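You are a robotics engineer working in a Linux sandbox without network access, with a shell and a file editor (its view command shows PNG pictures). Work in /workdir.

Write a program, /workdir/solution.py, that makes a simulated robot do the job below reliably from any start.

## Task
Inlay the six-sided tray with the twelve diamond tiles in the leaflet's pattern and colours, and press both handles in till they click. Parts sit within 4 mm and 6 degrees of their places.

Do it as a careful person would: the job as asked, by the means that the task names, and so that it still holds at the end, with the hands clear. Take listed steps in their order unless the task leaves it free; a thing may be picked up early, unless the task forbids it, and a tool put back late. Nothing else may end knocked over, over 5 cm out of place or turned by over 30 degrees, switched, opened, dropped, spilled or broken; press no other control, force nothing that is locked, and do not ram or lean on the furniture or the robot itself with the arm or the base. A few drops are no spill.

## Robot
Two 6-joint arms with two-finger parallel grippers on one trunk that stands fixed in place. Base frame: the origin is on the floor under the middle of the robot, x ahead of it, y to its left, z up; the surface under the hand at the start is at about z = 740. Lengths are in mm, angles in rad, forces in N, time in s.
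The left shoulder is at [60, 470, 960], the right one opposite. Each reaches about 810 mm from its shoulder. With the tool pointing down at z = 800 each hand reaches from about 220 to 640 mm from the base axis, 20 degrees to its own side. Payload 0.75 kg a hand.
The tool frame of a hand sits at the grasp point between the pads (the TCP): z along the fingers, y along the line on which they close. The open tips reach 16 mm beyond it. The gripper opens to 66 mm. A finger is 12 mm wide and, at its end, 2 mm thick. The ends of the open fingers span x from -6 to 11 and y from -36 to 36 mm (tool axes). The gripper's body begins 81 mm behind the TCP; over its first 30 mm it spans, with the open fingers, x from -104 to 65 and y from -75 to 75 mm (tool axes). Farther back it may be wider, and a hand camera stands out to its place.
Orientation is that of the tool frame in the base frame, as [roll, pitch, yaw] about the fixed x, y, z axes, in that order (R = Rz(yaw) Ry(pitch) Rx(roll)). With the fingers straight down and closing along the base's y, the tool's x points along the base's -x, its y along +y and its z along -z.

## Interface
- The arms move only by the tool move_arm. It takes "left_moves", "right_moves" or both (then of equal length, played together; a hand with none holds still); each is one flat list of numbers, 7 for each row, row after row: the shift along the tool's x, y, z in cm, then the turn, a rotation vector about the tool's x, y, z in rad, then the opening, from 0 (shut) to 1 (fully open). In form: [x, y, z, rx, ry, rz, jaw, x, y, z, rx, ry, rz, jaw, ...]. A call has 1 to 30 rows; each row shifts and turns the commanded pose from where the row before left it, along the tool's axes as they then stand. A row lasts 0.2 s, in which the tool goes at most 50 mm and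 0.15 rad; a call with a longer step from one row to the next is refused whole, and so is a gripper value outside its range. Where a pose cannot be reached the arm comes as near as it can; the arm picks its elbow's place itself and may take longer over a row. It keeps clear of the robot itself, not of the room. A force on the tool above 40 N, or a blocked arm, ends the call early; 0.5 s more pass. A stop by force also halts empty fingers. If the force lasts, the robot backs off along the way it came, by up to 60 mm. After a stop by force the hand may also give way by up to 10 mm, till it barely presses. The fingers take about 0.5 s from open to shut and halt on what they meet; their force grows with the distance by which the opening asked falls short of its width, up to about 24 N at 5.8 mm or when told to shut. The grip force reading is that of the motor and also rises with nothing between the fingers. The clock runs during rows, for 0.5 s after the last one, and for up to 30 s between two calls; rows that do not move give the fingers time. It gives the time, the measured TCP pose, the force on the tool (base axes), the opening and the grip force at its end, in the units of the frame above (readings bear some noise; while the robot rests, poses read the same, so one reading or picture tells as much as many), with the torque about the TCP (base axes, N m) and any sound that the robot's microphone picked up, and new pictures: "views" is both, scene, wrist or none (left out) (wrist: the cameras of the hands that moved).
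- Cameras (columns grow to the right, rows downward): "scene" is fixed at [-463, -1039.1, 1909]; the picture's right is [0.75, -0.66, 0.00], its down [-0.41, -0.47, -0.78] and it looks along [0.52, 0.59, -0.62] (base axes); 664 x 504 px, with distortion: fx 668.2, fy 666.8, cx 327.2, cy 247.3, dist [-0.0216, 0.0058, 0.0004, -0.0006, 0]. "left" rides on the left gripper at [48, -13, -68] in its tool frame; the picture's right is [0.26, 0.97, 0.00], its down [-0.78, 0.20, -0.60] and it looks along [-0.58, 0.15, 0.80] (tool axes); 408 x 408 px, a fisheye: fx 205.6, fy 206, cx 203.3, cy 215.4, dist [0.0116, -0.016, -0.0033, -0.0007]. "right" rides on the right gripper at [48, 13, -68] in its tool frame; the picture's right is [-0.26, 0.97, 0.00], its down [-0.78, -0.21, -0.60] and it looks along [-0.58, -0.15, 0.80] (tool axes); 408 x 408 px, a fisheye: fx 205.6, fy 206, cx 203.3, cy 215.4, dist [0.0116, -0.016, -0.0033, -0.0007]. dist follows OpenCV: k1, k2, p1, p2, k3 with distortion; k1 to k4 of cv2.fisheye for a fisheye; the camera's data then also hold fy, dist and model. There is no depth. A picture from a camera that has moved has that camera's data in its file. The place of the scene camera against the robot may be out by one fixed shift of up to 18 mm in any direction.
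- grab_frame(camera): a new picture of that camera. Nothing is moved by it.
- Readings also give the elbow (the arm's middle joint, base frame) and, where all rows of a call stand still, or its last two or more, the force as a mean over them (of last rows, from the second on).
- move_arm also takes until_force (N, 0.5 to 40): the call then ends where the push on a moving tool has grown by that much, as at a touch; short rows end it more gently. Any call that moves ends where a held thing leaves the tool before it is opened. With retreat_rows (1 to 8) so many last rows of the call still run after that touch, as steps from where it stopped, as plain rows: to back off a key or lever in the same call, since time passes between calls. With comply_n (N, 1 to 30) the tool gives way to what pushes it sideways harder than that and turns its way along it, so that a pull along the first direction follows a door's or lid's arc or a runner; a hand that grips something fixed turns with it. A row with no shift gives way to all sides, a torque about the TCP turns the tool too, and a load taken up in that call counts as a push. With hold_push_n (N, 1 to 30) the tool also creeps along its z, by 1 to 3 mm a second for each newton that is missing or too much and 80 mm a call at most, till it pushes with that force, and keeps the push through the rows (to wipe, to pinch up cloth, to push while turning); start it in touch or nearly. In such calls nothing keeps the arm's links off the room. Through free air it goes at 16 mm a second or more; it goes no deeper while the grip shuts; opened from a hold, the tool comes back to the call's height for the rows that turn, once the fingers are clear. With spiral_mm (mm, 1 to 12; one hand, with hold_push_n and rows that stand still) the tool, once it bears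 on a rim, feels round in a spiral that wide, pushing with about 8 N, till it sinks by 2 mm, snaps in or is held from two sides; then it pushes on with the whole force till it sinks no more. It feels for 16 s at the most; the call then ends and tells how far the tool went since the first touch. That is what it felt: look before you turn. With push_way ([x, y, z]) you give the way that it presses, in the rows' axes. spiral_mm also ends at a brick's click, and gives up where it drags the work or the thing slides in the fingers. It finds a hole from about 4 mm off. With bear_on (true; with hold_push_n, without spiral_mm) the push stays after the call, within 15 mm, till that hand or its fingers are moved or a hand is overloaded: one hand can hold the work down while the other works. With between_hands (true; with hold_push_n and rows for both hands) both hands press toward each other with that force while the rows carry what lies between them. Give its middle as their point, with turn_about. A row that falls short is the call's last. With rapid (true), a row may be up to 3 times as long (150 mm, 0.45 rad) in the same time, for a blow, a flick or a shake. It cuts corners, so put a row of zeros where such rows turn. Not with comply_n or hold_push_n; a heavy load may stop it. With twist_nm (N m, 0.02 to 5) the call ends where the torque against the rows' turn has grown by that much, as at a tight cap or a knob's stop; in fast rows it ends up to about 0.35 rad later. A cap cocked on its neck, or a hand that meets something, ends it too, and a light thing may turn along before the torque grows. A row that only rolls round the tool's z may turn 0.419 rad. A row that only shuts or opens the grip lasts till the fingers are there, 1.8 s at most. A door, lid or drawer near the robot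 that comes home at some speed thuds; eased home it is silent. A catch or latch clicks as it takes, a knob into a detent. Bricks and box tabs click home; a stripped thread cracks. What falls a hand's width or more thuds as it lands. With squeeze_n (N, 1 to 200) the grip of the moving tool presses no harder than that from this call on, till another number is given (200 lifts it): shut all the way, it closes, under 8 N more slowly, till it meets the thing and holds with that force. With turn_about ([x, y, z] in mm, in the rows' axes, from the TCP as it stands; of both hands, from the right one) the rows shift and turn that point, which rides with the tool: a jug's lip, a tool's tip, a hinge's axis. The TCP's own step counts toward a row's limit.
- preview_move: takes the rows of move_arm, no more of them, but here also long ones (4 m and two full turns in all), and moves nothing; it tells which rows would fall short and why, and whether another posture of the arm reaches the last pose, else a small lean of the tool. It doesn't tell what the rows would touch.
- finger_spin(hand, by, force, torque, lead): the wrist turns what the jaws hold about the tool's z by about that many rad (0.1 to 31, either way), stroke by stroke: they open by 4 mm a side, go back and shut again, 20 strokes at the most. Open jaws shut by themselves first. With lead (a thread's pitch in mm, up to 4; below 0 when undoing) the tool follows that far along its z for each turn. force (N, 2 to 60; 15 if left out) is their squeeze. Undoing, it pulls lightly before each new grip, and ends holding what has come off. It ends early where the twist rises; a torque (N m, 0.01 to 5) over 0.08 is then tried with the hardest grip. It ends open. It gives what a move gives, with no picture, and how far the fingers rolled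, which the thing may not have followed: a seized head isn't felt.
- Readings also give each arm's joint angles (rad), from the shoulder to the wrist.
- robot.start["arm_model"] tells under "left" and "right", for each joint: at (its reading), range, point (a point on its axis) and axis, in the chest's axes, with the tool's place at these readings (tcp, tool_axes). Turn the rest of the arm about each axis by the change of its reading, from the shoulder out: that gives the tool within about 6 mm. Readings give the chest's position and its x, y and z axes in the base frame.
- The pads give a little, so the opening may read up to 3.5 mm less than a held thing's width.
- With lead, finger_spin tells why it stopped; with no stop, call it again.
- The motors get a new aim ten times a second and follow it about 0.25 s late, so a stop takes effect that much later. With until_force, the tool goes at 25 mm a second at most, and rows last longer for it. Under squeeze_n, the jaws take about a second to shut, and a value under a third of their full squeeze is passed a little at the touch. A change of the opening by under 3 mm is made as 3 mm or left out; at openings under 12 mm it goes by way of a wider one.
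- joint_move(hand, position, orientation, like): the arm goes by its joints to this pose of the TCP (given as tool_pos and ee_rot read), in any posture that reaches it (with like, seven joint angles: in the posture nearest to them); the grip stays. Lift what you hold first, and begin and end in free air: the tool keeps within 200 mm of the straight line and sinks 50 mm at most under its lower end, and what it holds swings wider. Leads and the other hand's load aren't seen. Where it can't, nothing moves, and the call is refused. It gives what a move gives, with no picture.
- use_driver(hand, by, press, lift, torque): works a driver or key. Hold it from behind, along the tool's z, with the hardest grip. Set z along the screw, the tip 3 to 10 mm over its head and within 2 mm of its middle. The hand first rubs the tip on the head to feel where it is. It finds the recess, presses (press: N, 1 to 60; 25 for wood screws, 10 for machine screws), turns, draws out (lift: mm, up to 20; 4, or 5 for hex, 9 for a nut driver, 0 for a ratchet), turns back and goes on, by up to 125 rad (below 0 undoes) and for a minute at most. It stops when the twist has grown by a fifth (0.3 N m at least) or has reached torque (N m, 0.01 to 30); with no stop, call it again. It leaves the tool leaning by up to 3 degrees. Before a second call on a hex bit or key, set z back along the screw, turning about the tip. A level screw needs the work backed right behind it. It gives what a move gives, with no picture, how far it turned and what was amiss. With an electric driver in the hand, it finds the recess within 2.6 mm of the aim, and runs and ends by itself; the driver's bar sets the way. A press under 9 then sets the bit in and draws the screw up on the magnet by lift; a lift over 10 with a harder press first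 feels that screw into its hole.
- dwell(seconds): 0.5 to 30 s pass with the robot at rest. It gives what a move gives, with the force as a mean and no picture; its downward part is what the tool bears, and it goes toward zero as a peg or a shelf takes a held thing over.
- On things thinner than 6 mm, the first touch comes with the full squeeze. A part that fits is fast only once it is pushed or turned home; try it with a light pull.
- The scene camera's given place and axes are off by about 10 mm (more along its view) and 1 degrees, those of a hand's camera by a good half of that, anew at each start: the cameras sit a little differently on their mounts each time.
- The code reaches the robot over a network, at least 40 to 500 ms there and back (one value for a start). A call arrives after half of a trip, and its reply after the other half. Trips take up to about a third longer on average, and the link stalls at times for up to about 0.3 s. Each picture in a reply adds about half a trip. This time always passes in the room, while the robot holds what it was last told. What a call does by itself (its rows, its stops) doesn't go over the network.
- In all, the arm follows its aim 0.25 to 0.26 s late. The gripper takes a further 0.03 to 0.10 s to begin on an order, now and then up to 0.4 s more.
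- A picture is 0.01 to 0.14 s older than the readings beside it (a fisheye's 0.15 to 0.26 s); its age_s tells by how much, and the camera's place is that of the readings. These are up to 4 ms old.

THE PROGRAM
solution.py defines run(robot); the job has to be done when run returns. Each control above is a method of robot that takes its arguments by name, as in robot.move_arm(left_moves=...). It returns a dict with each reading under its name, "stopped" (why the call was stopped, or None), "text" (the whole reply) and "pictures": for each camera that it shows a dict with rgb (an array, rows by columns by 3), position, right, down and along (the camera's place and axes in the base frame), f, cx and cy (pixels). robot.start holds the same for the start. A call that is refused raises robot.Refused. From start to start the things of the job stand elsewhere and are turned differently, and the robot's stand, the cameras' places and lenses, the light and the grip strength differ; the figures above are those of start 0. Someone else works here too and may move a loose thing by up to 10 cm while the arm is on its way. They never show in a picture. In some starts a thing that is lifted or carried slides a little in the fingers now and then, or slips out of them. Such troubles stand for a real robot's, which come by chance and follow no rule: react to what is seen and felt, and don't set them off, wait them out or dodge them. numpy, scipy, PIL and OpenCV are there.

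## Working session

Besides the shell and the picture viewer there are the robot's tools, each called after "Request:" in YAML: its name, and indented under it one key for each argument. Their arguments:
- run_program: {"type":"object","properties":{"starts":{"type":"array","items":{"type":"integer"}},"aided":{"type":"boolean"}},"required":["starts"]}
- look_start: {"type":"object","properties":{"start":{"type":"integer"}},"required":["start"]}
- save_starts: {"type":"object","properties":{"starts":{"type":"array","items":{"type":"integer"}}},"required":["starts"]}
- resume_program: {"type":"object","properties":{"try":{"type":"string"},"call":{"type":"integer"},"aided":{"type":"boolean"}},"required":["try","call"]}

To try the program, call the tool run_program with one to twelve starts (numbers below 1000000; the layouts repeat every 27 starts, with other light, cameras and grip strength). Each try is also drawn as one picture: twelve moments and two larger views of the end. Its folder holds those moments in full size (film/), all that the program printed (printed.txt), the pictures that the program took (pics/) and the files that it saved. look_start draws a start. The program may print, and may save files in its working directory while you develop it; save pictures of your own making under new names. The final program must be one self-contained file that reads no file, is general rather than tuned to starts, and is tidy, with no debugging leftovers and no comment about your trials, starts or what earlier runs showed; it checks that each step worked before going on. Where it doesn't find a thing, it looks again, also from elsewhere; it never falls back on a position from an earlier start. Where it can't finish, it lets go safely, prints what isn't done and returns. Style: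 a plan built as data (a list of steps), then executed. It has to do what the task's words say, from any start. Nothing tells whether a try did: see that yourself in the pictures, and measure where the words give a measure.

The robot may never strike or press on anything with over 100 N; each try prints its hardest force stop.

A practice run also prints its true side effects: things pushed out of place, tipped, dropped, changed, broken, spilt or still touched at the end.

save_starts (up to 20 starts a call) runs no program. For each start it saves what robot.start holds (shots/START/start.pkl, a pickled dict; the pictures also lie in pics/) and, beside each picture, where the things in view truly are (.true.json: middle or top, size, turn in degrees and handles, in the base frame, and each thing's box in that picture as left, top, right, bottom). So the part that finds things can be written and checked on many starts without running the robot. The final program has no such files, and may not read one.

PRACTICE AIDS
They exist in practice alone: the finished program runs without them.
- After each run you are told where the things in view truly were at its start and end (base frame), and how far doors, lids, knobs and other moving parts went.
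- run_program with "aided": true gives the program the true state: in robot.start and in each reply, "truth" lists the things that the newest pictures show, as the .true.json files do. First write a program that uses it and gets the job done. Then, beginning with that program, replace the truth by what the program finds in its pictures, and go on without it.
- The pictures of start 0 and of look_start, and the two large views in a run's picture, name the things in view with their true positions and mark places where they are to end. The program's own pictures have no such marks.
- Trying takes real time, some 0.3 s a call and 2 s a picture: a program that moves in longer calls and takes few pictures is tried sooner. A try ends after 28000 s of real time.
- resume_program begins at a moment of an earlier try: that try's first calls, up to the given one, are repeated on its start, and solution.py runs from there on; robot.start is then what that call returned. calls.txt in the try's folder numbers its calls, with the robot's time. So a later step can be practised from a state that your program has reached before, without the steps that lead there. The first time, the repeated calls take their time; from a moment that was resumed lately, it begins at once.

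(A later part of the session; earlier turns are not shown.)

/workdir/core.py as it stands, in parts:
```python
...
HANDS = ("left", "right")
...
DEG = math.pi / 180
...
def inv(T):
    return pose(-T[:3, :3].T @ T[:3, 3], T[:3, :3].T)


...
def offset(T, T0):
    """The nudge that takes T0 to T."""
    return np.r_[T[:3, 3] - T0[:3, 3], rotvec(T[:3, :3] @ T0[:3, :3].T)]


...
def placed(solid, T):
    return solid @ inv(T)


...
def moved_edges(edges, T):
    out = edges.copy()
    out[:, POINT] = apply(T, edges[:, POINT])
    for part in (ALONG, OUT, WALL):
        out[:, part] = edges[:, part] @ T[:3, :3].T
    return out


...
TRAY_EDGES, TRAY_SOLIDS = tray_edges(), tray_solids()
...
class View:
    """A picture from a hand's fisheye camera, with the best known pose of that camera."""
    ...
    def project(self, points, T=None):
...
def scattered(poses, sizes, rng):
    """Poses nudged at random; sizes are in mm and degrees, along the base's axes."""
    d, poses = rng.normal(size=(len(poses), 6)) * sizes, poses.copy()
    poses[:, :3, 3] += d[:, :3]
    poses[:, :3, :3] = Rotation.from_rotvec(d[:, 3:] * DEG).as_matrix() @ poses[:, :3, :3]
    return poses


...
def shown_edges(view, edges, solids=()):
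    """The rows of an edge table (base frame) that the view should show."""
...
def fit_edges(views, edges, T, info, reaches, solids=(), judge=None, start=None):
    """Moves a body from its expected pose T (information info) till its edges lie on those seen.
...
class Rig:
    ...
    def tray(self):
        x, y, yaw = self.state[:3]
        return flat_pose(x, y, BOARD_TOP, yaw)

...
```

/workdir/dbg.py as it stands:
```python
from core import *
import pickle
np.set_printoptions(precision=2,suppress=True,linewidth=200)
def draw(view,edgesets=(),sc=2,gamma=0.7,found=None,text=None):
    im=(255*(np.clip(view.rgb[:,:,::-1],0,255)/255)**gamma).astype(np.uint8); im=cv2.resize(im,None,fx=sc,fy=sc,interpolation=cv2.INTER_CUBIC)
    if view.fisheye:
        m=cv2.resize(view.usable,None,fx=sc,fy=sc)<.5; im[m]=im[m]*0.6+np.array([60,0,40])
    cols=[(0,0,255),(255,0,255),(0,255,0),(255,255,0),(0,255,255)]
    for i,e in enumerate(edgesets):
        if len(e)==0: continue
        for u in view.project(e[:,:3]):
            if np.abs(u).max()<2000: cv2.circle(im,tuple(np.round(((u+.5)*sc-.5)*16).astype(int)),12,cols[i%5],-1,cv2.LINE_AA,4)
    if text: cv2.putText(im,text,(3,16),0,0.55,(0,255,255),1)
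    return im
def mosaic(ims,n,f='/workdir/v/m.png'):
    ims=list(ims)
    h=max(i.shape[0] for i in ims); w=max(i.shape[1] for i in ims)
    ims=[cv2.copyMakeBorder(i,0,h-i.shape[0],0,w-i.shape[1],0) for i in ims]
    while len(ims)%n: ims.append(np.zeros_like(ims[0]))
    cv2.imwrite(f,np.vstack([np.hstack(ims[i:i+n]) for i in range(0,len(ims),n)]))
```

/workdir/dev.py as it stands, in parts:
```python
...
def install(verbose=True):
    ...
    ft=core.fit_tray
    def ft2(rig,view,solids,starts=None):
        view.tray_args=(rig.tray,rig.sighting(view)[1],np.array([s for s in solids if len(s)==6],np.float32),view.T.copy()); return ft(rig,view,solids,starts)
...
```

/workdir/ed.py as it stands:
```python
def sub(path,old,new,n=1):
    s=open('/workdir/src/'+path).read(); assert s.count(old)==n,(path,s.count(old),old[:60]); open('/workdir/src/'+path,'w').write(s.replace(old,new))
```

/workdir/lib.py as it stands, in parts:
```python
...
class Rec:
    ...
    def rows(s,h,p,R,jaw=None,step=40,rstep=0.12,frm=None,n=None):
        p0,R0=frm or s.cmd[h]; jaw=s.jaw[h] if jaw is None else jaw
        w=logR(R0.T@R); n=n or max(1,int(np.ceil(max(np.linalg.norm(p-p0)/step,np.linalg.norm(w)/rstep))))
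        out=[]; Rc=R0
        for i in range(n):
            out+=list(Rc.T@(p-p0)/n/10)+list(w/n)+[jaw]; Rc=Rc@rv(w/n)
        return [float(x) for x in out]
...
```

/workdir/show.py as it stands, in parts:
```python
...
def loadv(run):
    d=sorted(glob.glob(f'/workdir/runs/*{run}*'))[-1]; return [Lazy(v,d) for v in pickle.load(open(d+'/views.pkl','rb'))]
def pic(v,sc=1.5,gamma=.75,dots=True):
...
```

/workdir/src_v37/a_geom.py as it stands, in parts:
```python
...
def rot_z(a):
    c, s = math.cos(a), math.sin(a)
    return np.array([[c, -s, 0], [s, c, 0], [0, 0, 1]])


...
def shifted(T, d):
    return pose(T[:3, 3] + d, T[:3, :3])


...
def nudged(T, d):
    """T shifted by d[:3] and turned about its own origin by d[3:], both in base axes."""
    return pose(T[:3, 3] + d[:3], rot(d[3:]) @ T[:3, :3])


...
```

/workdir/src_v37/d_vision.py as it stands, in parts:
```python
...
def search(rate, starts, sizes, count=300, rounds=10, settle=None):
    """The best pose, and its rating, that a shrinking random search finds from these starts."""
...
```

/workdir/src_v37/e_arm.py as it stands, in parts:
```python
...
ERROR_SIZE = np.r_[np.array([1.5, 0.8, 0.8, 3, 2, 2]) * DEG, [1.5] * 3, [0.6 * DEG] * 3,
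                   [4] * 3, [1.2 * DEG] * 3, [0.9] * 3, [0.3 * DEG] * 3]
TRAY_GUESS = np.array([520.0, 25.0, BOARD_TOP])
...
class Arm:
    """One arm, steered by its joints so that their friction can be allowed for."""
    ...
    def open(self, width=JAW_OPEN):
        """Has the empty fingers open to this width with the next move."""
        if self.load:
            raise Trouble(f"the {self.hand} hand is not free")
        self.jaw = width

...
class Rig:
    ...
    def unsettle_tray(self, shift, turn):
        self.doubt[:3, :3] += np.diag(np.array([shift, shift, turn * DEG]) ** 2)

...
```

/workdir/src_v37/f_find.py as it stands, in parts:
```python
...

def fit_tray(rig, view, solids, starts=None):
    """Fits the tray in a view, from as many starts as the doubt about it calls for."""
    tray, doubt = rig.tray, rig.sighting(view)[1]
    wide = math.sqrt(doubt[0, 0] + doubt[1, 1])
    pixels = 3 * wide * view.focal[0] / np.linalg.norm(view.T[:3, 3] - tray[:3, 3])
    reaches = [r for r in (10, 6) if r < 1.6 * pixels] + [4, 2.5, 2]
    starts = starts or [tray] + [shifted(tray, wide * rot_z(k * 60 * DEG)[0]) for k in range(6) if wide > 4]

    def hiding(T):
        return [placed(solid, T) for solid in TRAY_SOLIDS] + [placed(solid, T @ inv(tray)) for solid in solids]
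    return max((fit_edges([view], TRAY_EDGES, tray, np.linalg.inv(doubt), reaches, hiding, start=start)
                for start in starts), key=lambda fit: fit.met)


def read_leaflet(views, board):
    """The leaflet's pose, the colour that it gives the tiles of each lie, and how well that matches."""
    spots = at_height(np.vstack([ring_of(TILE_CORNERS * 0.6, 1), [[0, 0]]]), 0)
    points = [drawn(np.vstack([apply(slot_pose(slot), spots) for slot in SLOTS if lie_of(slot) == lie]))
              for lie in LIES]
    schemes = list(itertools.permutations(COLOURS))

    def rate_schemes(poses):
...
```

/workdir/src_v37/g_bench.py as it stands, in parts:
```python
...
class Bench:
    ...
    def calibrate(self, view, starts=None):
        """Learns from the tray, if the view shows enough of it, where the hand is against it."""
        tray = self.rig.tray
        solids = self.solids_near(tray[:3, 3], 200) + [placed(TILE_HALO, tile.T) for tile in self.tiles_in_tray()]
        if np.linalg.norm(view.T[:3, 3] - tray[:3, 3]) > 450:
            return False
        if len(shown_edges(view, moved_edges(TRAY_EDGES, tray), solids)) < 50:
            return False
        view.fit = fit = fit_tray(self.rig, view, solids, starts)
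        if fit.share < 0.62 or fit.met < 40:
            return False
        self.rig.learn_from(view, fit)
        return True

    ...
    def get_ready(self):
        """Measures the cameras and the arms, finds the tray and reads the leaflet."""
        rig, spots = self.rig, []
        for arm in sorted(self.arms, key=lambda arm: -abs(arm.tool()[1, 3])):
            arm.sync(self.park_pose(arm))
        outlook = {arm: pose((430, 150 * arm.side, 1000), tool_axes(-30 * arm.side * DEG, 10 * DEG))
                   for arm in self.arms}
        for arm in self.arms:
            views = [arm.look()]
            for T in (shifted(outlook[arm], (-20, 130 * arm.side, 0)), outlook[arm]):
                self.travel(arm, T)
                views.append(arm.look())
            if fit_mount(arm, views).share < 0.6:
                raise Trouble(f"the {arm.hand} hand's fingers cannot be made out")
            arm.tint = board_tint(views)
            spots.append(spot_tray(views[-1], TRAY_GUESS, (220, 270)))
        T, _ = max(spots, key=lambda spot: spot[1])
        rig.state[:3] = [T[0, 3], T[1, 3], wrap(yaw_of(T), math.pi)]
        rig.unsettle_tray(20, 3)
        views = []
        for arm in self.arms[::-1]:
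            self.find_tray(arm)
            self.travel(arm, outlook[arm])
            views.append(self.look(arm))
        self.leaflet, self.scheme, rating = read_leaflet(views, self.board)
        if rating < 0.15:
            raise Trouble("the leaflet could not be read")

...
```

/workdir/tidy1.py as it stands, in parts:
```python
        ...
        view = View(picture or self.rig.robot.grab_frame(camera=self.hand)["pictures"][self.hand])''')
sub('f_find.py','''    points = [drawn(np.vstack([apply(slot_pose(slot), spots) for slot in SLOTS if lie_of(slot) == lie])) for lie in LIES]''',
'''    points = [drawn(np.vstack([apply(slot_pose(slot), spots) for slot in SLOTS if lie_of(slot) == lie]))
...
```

```bash
cd /workdir && cat > t34.py <<'E'
import sys,types
from show import *
from core import *
def mkview(v):
    w=View(dict(rgb=v['rgb'],f=v['focal'][0],fy=v['focal'][1],cx=v['centre'][0],cy=v['centre'][1],dist=v['dist']))
    w.usable=np.unpackbits(v['usable'])[:408*408].reshape(408,408).astype(np.float32); w.T=v['T']
    w.arm=types.SimpleNamespace(tint=v['tint'],hand=v['hand']); return w
if __name__=='__main__':
    V=loadv('038_start139'); ims=[]
    for n in (8,9,10):
        v=V[n]; w=mkview(v); tray,doubt,solids,T0=v['tray']; w.T=T0
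        print(n,np.sqrt(np.diag(doubt))*np.r_[1,1,1,[1/DEG]*3], [ (x['name'],x['centre'],x['yaw']) for x in v['truth'] if 'tray' in x['name']], tray[:3,3])
        rng=np.random.default_rng(1)
        hid=lambda T:[placed(s,T) for s in TRAY_SOLIDS]
        starts=scattered(np.array([tray]*150),(15,15,12,3,3,4),rng)
        fits=[fit_edges([w],TRAY_EDGES,tray,np.linalg.inv(doubt),(10,6,4,2.5,2),hid,start=s) for s in starts]
        fits.sort(key=lambda f:-f.met)
        for f in fits[:3]+fits[10:11]+fits[30:31]: d=offset(f.T,tray); print(f.met,f.sought,d[:3].round(1),(d[3:]/DEG).round(1))
        f=fits[0]; rows=shown_edges(w,moved_edges(TRAY_EDGES,f.T),hid(f.T))
        v['drawn']=[(w.project(rows[:,:3]),f.met,f.sought,'tray')]; ims.append(pic(v,1.3))
    mosaic(ims,3)
E
python t34.py
```

```text
8 [24.6  27.93 20.26  3.17  2.89  3.12] [('six-sided tray', [595.0, 25.0, 765.0], -90.0)] [600.28  25.37 755.  ]
268 270 [-7.7 -3.6  4.8] [-3.2  4.5  3.5]
266 268 [-7.7 -3.6  4.7] [-3.2  4.5  3.5]
266 268 [-7.7 -3.6  4.7] [-3.2  4.5  3.5]
185 331 [-0.7 11.4  3.2] [-2.7  4.2  4.2]
151 309 [-7.6 -3.1 -5.2] [ 0.7 -1.   3.5]
9 [2.2  2.18 1.85 0.66 0.64 0.52] [('six-sided tray', [595.0, 25.0, 765.0], -90.0)] [603.67  19.65 755.  ]
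199 288 [ 5.5  1.8 -3.9] [0.2 0.3 0.2]
198 289 [ 5.6  1.6 -4. ] [0.3 0.3 0.2]
198 289 [ 5.6  1.6 -4. ] [0.3 0.3 0.2]
197 289 [ 5.6  1.6 -4. ] [0.3 0.3 0.2]
197 289 [ 5.6  1.6 -4. ] [0.3 0.3 0.2]
10 [2.41 2.27 1.9  0.51 0.55 0.42] [('six-sided tray', [595.0, 25.0, 765.0], -90.0)] [607.62  15.93 755.  ]
199 344 [-1.8 11.7 -3.1] [1.4 0.4 0.7]
199 344 [-1.8 11.7 -3.1] [1.4 0.4 0.7]
199 344 [-1.8 11.7 -3.1] [1.4 0.4 0.7]
199 344 [-1.8 11.7 -3.1] [1.4 0.4 0.7]
181 332 [ 3.5  2.5 -1.7] [0.1 0.2 0.3]
```

View /workdir/v/m.png

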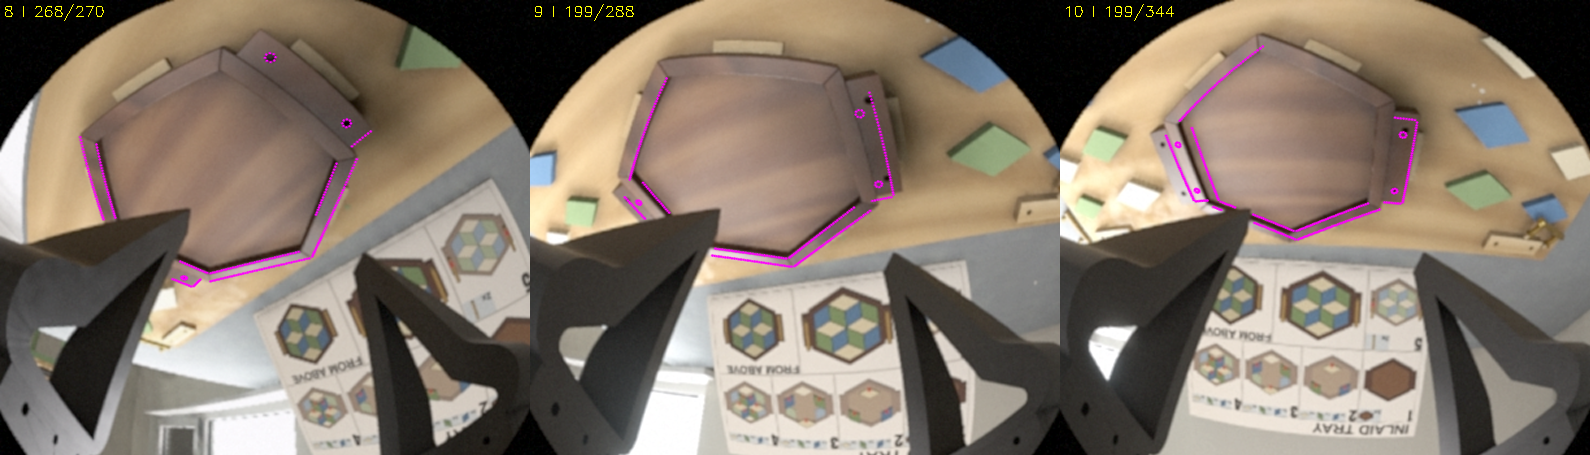

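```bash
cd /workdir && cat > t35.py <<'E'
import glob,re,numpy as np
first=[];rest=[]
for f in sorted(glob.glob('runs/03[468]_*/log.txt')):
    L=open(f).read().split('\n'); infind=False
    for l in L:
        if '> find_tray' in l: infind=True
        if '< find_tray' in l or '! find_tray' in l: infind=False
        m=re.search(r' tray view(\d+) (\d+) (\d+) \[(.*?)\] \[(.*?)\]',l)
        if m:
            s=int(m[2])/int(m[3]); d=np.linalg.norm([float(x) for x in m[4].split()])
            (first if infind else rest).append((s,int(m[2]),d,f[5:18],int(m[1])))
print(len(first),len(rest))
print([ (round(x[0],2),x[1],x[3],x[4]) for x in sorted(first) if '139' not in x[3]][:12])
r=[x for x in rest if '139' not in x[3]]
s=np.array([x[0] for x in r]); print(np.percentile(s,[0.1,1,5,10,50]).round(2))
print([(round(x[0],2),x[1],round(x[2],1),x[3],x[4]) for x in sorted(r)][:25])
print([(round(x[0],2),x[1],round(x[2],1),x[3],x[4]) for x in sorted(r,key=lambda x:-x[2])][:15])
E
python t35.py; grep -n "calibrate\|find_tray\|unsettle_tray\|has_tray\|\.fade" src/*.py | cut -c1-170; grep -n "ERROR_SIZE" -A3 src/e_arm.py | head -20; grep -n "def note_readings" -A32 src/e_arm.py
```

```text
168 4010
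[(0.81, 160, '034_start60/l', 84), (0.83, 118, '034_start55/l', 144), (0.84, 225, '034_start58/l', 98), (0.84, 121, '038_start132/', 169), (0.85, 121, '034_start78/l', 144), (0.86, 120, '034_start79/l', 252), (0.9, 273, '034_start58/l', 9), (0.9, 325, '034_start55/l', 24), (0.91, 353, '034_start58/l', 35), (0.92, 212, '036_start112/', 140), (0.93, 305, '036_start115/', 42), (0.93, 242, '034_start80/l', 141)]
[0.64 0.72 0.8  0.84 0.94]
[(0.62, 41, np.float64(1.5), '036_start114/', 46), (0.63, 70, np.float64(0.1), '034_start58/l', 151), (0.63, 41, np.float64(0.1), '036_start112/', 93), (0.63, 94, np.float64(0.5), '034_start60/l', 52), (0.64, 122, np.float64(0.4), '034_start60/l', 59), (0.64, 64, np.float64(2.0), '036_start112/', 202), (0.64, 109, np.float64(1.0), '038_start123/', 35), (0.65, 100, np.float64(0.6), '036_start103/', 48), (0.65, 84, np.float64(0.2), '034_start55/l', 38), (0.66, 95, np.float64(0.1), '038_start135/', 124), (0.66, 94, np.float64(0.6), '036_start120/', 29), (0.66, 114, np.float64(0.4), '038_start132/', 142), (0.66, 77, np.float64(0.3), '034_start79/l', 194), (0.66, 79, np.float64(0.4), '038_start133/', 53), (0.66, 184, np.float64(1.4), '034_start58/l', 66), (0.67, 50, np.float64(0.8), '034_start78/l', 100), (0.67, 166, np.float64(0.8), '036_start112/', 66), (0.67, 41, np.float64(2.7), '036_start111/', 14), (0.68, 98, np.float64(0.6), '036_start103/', 137), (0.68, 130, np.float64(0.5), '034_start67/l', 34), (0.68, 42, np.float64(0.4), '038_start125/', 45), (0.68, 41, np.float64(0.2), '036_start104/', 52), (0.68, 54, np.float64(0.2), '038_start121/', 48), (0.69, 47, np.float64(1.4), '038_start121/', 89), (0.69, 137, np.float64(1.6), '038_start123/', 34)]
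[(1.0, 212, np.float64(12.5), '038_start138/', 7), (0.99, 237, np.float64(12.5), '036_start111/', 7), (0.99, 244, np.float64(11.3), '034_start55/l', 7), (0.94, 183, np.float64(9.2), '036_start119/', 7), (0.96, 168, np.float64(8.7), '034_start79/l', 9), (0.98, 318, np.float64(8.6), '038_start143/', 9), (0.98, 319, np.float64(8.0), '036_start116/', 9), (0.99, 242, np.float64(7.4), '036_start112/', 7), (0.97, 295, np.float64(6.9), '034_start79/l', 7), (0.97, 238, np.float64(6.8), '038_start121/', 7), (1.0, 242, np.float64(6.7), '034_start54/l', 7), (0.9, 140, np.float64(6.2), '038_start126/', 10), (0.98, 187, np.float64(6.2), '038_start126/', 9), (0.97, 217, np.float64(6.2), '034_start67/l', 7), (0.95, 231, np.float64(6.2), '038_start123/', 7)]
src/e_arm.py:54:        self.rig.fade(slice(self.part.start + LOCAL.start, self.part.stop), ERROR_SIZE[LOCAL],
src/e_arm.py:259:    def unsettle_tray(self, shift, turn):
src/g_bench.py:131:        view.has_tray = self.calibrate(view)
src/g_bench.py:147:    def calibrate(self, view, starts=None):
src/g_bench.py:194:    def find_tray(self, arm):
src/g_bench.py:202:            if self.calibrate(view, [T, self.rig.tray]) and view.fit.share > 0.75:
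src/g_bench.py:206:    def find_tray_again(self):
src/g_bench.py:207:        self.rig.unsettle_tray(10, 2)
src/g_bench.py:208:        self.find_tray(self.arms[0])
src/g_bench.py:228:        rig.unsettle_tray(20, 3)
src/g_bench.py:231:            self.find_tray(arm)
src/i_job.py:204:        self.find_tray_again()
src/i_job.py:217:        self.find_tray_again()
src/i_job.py:308:            if view.has_tray:
src/i_job.py:364:                            if not (view.has_tray and self.refind(tile, view) and is_inlaid(tile))]
src/i_job.py:523:            Step("find the tray again", "find_tray_again", (), False),
18:ERROR_SIZE = np.r_[np.array([1.5, 0.8, 0.8, 3, 2, 2]) * DEG, [1.5] * 3, [0.6 * DEG] * 3,
19-                   [4] * 3, [1.2 * DEG] * 3, [0.9] * 3, [0.3 * DEG] * 3]
20-TRAY_GUESS = np.array([520.0, 25.0, BOARD_TOP])
21-FINGERTIP_OFFSET = np.array([3.8, 0, -0.5, 0, 0, 0])
--
33:        self.part = slice(first, first + len(ERROR_SIZE))
34-        self.mount, self.tint = CAMERA_MOUNT[hand], None
35-        self.lag, self.lag_doubt, self.way = np.r_[JOINT_SAG, JOINT_TRAIL], np.diag(LAG_DOUBT ** 2), np.zeros(6)
36-        self.load, self.grip = None, None           # what the hand holds, and how
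--
54:        self.rig.fade(slice(self.part.start + LOCAL.start, self.part.stop), ERROR_SIZE[LOCAL],
55-                      math.exp(-np.linalg.norm(q - self.q) / 0.6))
56-        self.q = q
57-
--
220:        sizes = np.r_[np.zeros(3), ERROR_SIZE, ERROR_SIZE]
221-        self.state, self.doubt = np.zeros(len(sizes)), np.diag(sizes ** 2)
222-        self.state[:2] = TRAY_GUESS[:2]
223:        self.arms = [Arm(self, hand, 3 + k * len(ERROR_SIZE)) for k, hand in enumerate(HANDS)]
224-
52:    def note_readings(self):
53-        q = self.read_joints()
54-        self.rig.fade(slice(self.part.start + LOCAL.start, self.part.stop), ERROR_SIZE[LOCAL],
55-                      math.exp(-np.linalg.norm(q - self.q) / 0.6))
56-        self.q = q
57-
58-    def errors(self):
59-        """The joints' errors, and those of the base and the hand as transforms."""
60-        x, at = self.rig.state[self.part], pose(shoulder(self.hand))
61-        return x[JOINTS], nudged(at, x[BASE]) @ inv(at), nudged(np.eye(4), x[HAND] + x[LOCAL] + FINGERTIP_OFFSET)
62-
63-    def tool(self, q=None):
64-        """Where the hand truly is at these joint readings."""
65-        joints, base, hand = self.errors()
66-        return base @ forward(self.hand, (self.q if q is None else q) + joints) @ hand
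67-
68-    def solver(self):
69-        """A function that gives the joint readings at which the hand truly has a pose."""
70-        joints, base, hand = self.errors()
71-        base, hand = inv(base), inv(hand)
72-        return lambda T: inverse(self.hand, base @ T @ hand, 0.19) - joints
73-
74-    def reaches(self, poses):
75-        return joint_room(self.solver()(np.array(poses))) >= -0.01
76-
77-    def within_reach(self, T):
78-        """The pose, drawn toward the shoulder as far as the arm's length calls for."""
79-        inward = unit((shoulder(self.hand) - T[:3, 3]) * [1, 1, 0])
80-        poses = [shifted(T, distance * inward) for distance in range(0, 61, 3)]
81-        return poses[self.reaches(poses).argmax()]
82-
83-    def error_effect(self, point):
84-        """The nudge about a point that each of the arm's errors gives to what the hand carries."""
```

```bash
cd /workdir && cat > fix3.py <<'E'
from ed import sub
sub('f_find.py','''def fit_tray(rig, view, solids, starts=None):''','''def fit_tray(rig, view, solids, guesses=()):''')
sub('f_find.py','''    starts = starts or [tray] + [shifted(tray, wide * rot_z(k * 60 * DEG)[0]) for k in range(6) if wide > 4]

    def hiding(T):
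        return [placed(solid, T) for solid in TRAY_SOLIDS] + [placed(solid, T @ inv(tray)) for solid in solids]
    return max((fit_edges([view], TRAY_EDGES, tray, np.linalg.inv(doubt), reaches, hiding, start=start)
                for start in starts), key=lambda fit: fit.met)
''','''
    def hiding(T):
        return [placed(solid, T) for solid in TRAY_SOLIDS] + [placed(solid, T @ inv(tray)) for solid in solids]

    def best_from(starts):
        return max((fit_edges([view], TRAY_EDGES, tray, np.linalg.inv(doubt), reaches, hiding, start=start)
                    for start in starts), key=lambda fit: fit.merit)
    fit = best_from([tray, *guesses] + [shifted(tray, wide * rot_z(k * 60 * DEG)[0]) for k in range(6) if wide > 4])
    if wide > 4 and fit.share < 0.9:
        nudges = np.random.default_rng(0).multivariate_normal(np.zeros(6), 0.4 * doubt, int(min(6 * wide, 120)))
        fit = best_from([fit.T] + [nudged(tray, nudge) for nudge in nudges])
    return fit
''')
sub('g_bench.py','''    def calibrate(self, view, starts=None):''','''    def calibrate(self, view, guesses=(), least_share=0.62):''')
sub('g_bench.py','''        view.fit = fit = fit_tray(self.rig, view, solids, starts)
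        if fit.share < 0.62 or fit.met < 40:''','''        fit = fit_tray(self.rig, view, solids, guesses)
        if fit.share < least_share or fit.met < 40:''')
sub('g_bench.py','''            if self.calibrate(view, [T, self.rig.tray]) and view.fit.share > 0.75:
                return view
''','''            if self.calibrate(view, [T], 0.75):
                return
            self.rig.unsettle_tray(10, 2)
''')
sub('g_bench.py','''        rig, spots = self.rig, []
''','''        rig, spots = self.rig, []
        rig.start_afresh()
''')
sub('e_arm.py','''        sizes = np.r_[np.zeros(3), ERROR_SIZE, ERROR_SIZE]
        self.state, self.doubt = np.zeros(len(sizes)), np.diag(sizes ** 2)
        self.state[:2] = TRAY_GUESS[:2]
        self.arms = [Arm(self, hand, 3 + k * len(ERROR_SIZE)) for k, hand in enumerate(HANDS)]
''','''        self.start_afresh()
        self.arms = [Arm(self, hand, 3 + k * len(ERROR_SIZE)) for k, hand in enumerate(HANDS)]

    def start_afresh(self):
        sizes = np.r_[np.zeros(3), ERROR_SIZE, ERROR_SIZE]
        self.state, self.doubt = np.zeros(len(sizes)), np.diag(sizes ** 2)
        self.state[:2] = TRAY_GUESS[:2]
''')
E
grep -n "view\.fit\|\.fit\.share" src/*.py | cut -c1-150; python fix3.py && ./build.sh && sed -i 's/def ft2(rig,view,solids,starts=None)/def ft2(rig,view,solids,starts=())/' dev.py && sed -n 500,580p src/i_job.py
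```

```text
src/g_bench.py:155:        view.fit = fit = fit_tray(self.rig, view, solids, starts)
src/g_bench.py:202:            if self.calibrate(view, [T, self.rig.tray]) and view.fit.share > 0.75:


def is_inlaid(tile):
    """Whether a tile lies flat in its slot, with something to spare of what the task allows."""
    if tile is None or tile.home is None:
        return False
    miss = offset(twin_near(tile.kept, slot_pose(tile.home)), slot_pose(tile.home))
    return np.linalg.norm(miss[:2]) < 3.4 and abs(miss[2]) < 2.8 and np.linalg.norm(miss[3:]) < 5 * DEG


# ---------------------------------------------------------------- the plan

Step = namedtuple("Step", "name skill arguments vital")
PLAN = [Step("find the tray and read the leaflet", "get_ready", (), True),
        Step("find the tiles and the handles", "survey", (), False),
        Step("bring the tray within reach", "draw_board", (), False),
        *[Step(f"lay the tile at {slot} degrees", "lay_tile", (slot,), False) for slot in SLOTS],
        Step("see that all the tiles lie in their places", "check_inlay", (), False),
        *[Step(f"press the {hand} handle in", "fit_handle", (hand,), False) for hand in HANDS],
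        Step("see that the tiles still lie in their places", "check_inlay", (), False),
        Step("put the board back", "return_board", (), False),
        Step("take the hands clear", "stand_clear", (), False)]
RECOVERY = [Step("empty the hands", "empty_hands", (), True),
            Step("find the tray again", "find_tray_again", (), False),
            Step("find the loose things again", "survey", (), False),
            Step("look over the laid tiles", "review_inlay", (), False)]
ATTEMPTS = 9


def works(job, step):
    try:
        getattr(job, step.skill)(*step.arguments)
    except (Trouble, ArithmeticError, ValueError, cv2.error) as trouble:        # a bad picture can break a fit
        print(f"{step.name}: {trouble}")
        for arm in job.arms:
            arm.shun()
        return False
    return True


def carry_out(job, step):
    """Tries a step till it has worked, and recovers from each setback; tells whether it did."""
    for arm in job.arms:
        arm.shunned.clear()
    for _ in range(ATTEMPTS):
        if works(job, step):
            return True
        for remedy in RECOVERY[:1] if step.vital else RECOVERY:
            any(works(job, remedy) for _ in range(3 if remedy.vital else 1))
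    return False


def run(robot):
    job, undone = Job(robot), []
    for number, step in enumerate(PLAN):
        if not carry_out(job, step):
            undone += PLAN[number:] if step.vital else [step]
            if step.vital:
                break
    print("Not done: " + "; ".join(step.name for step in undone) if undone else "Done.")
```

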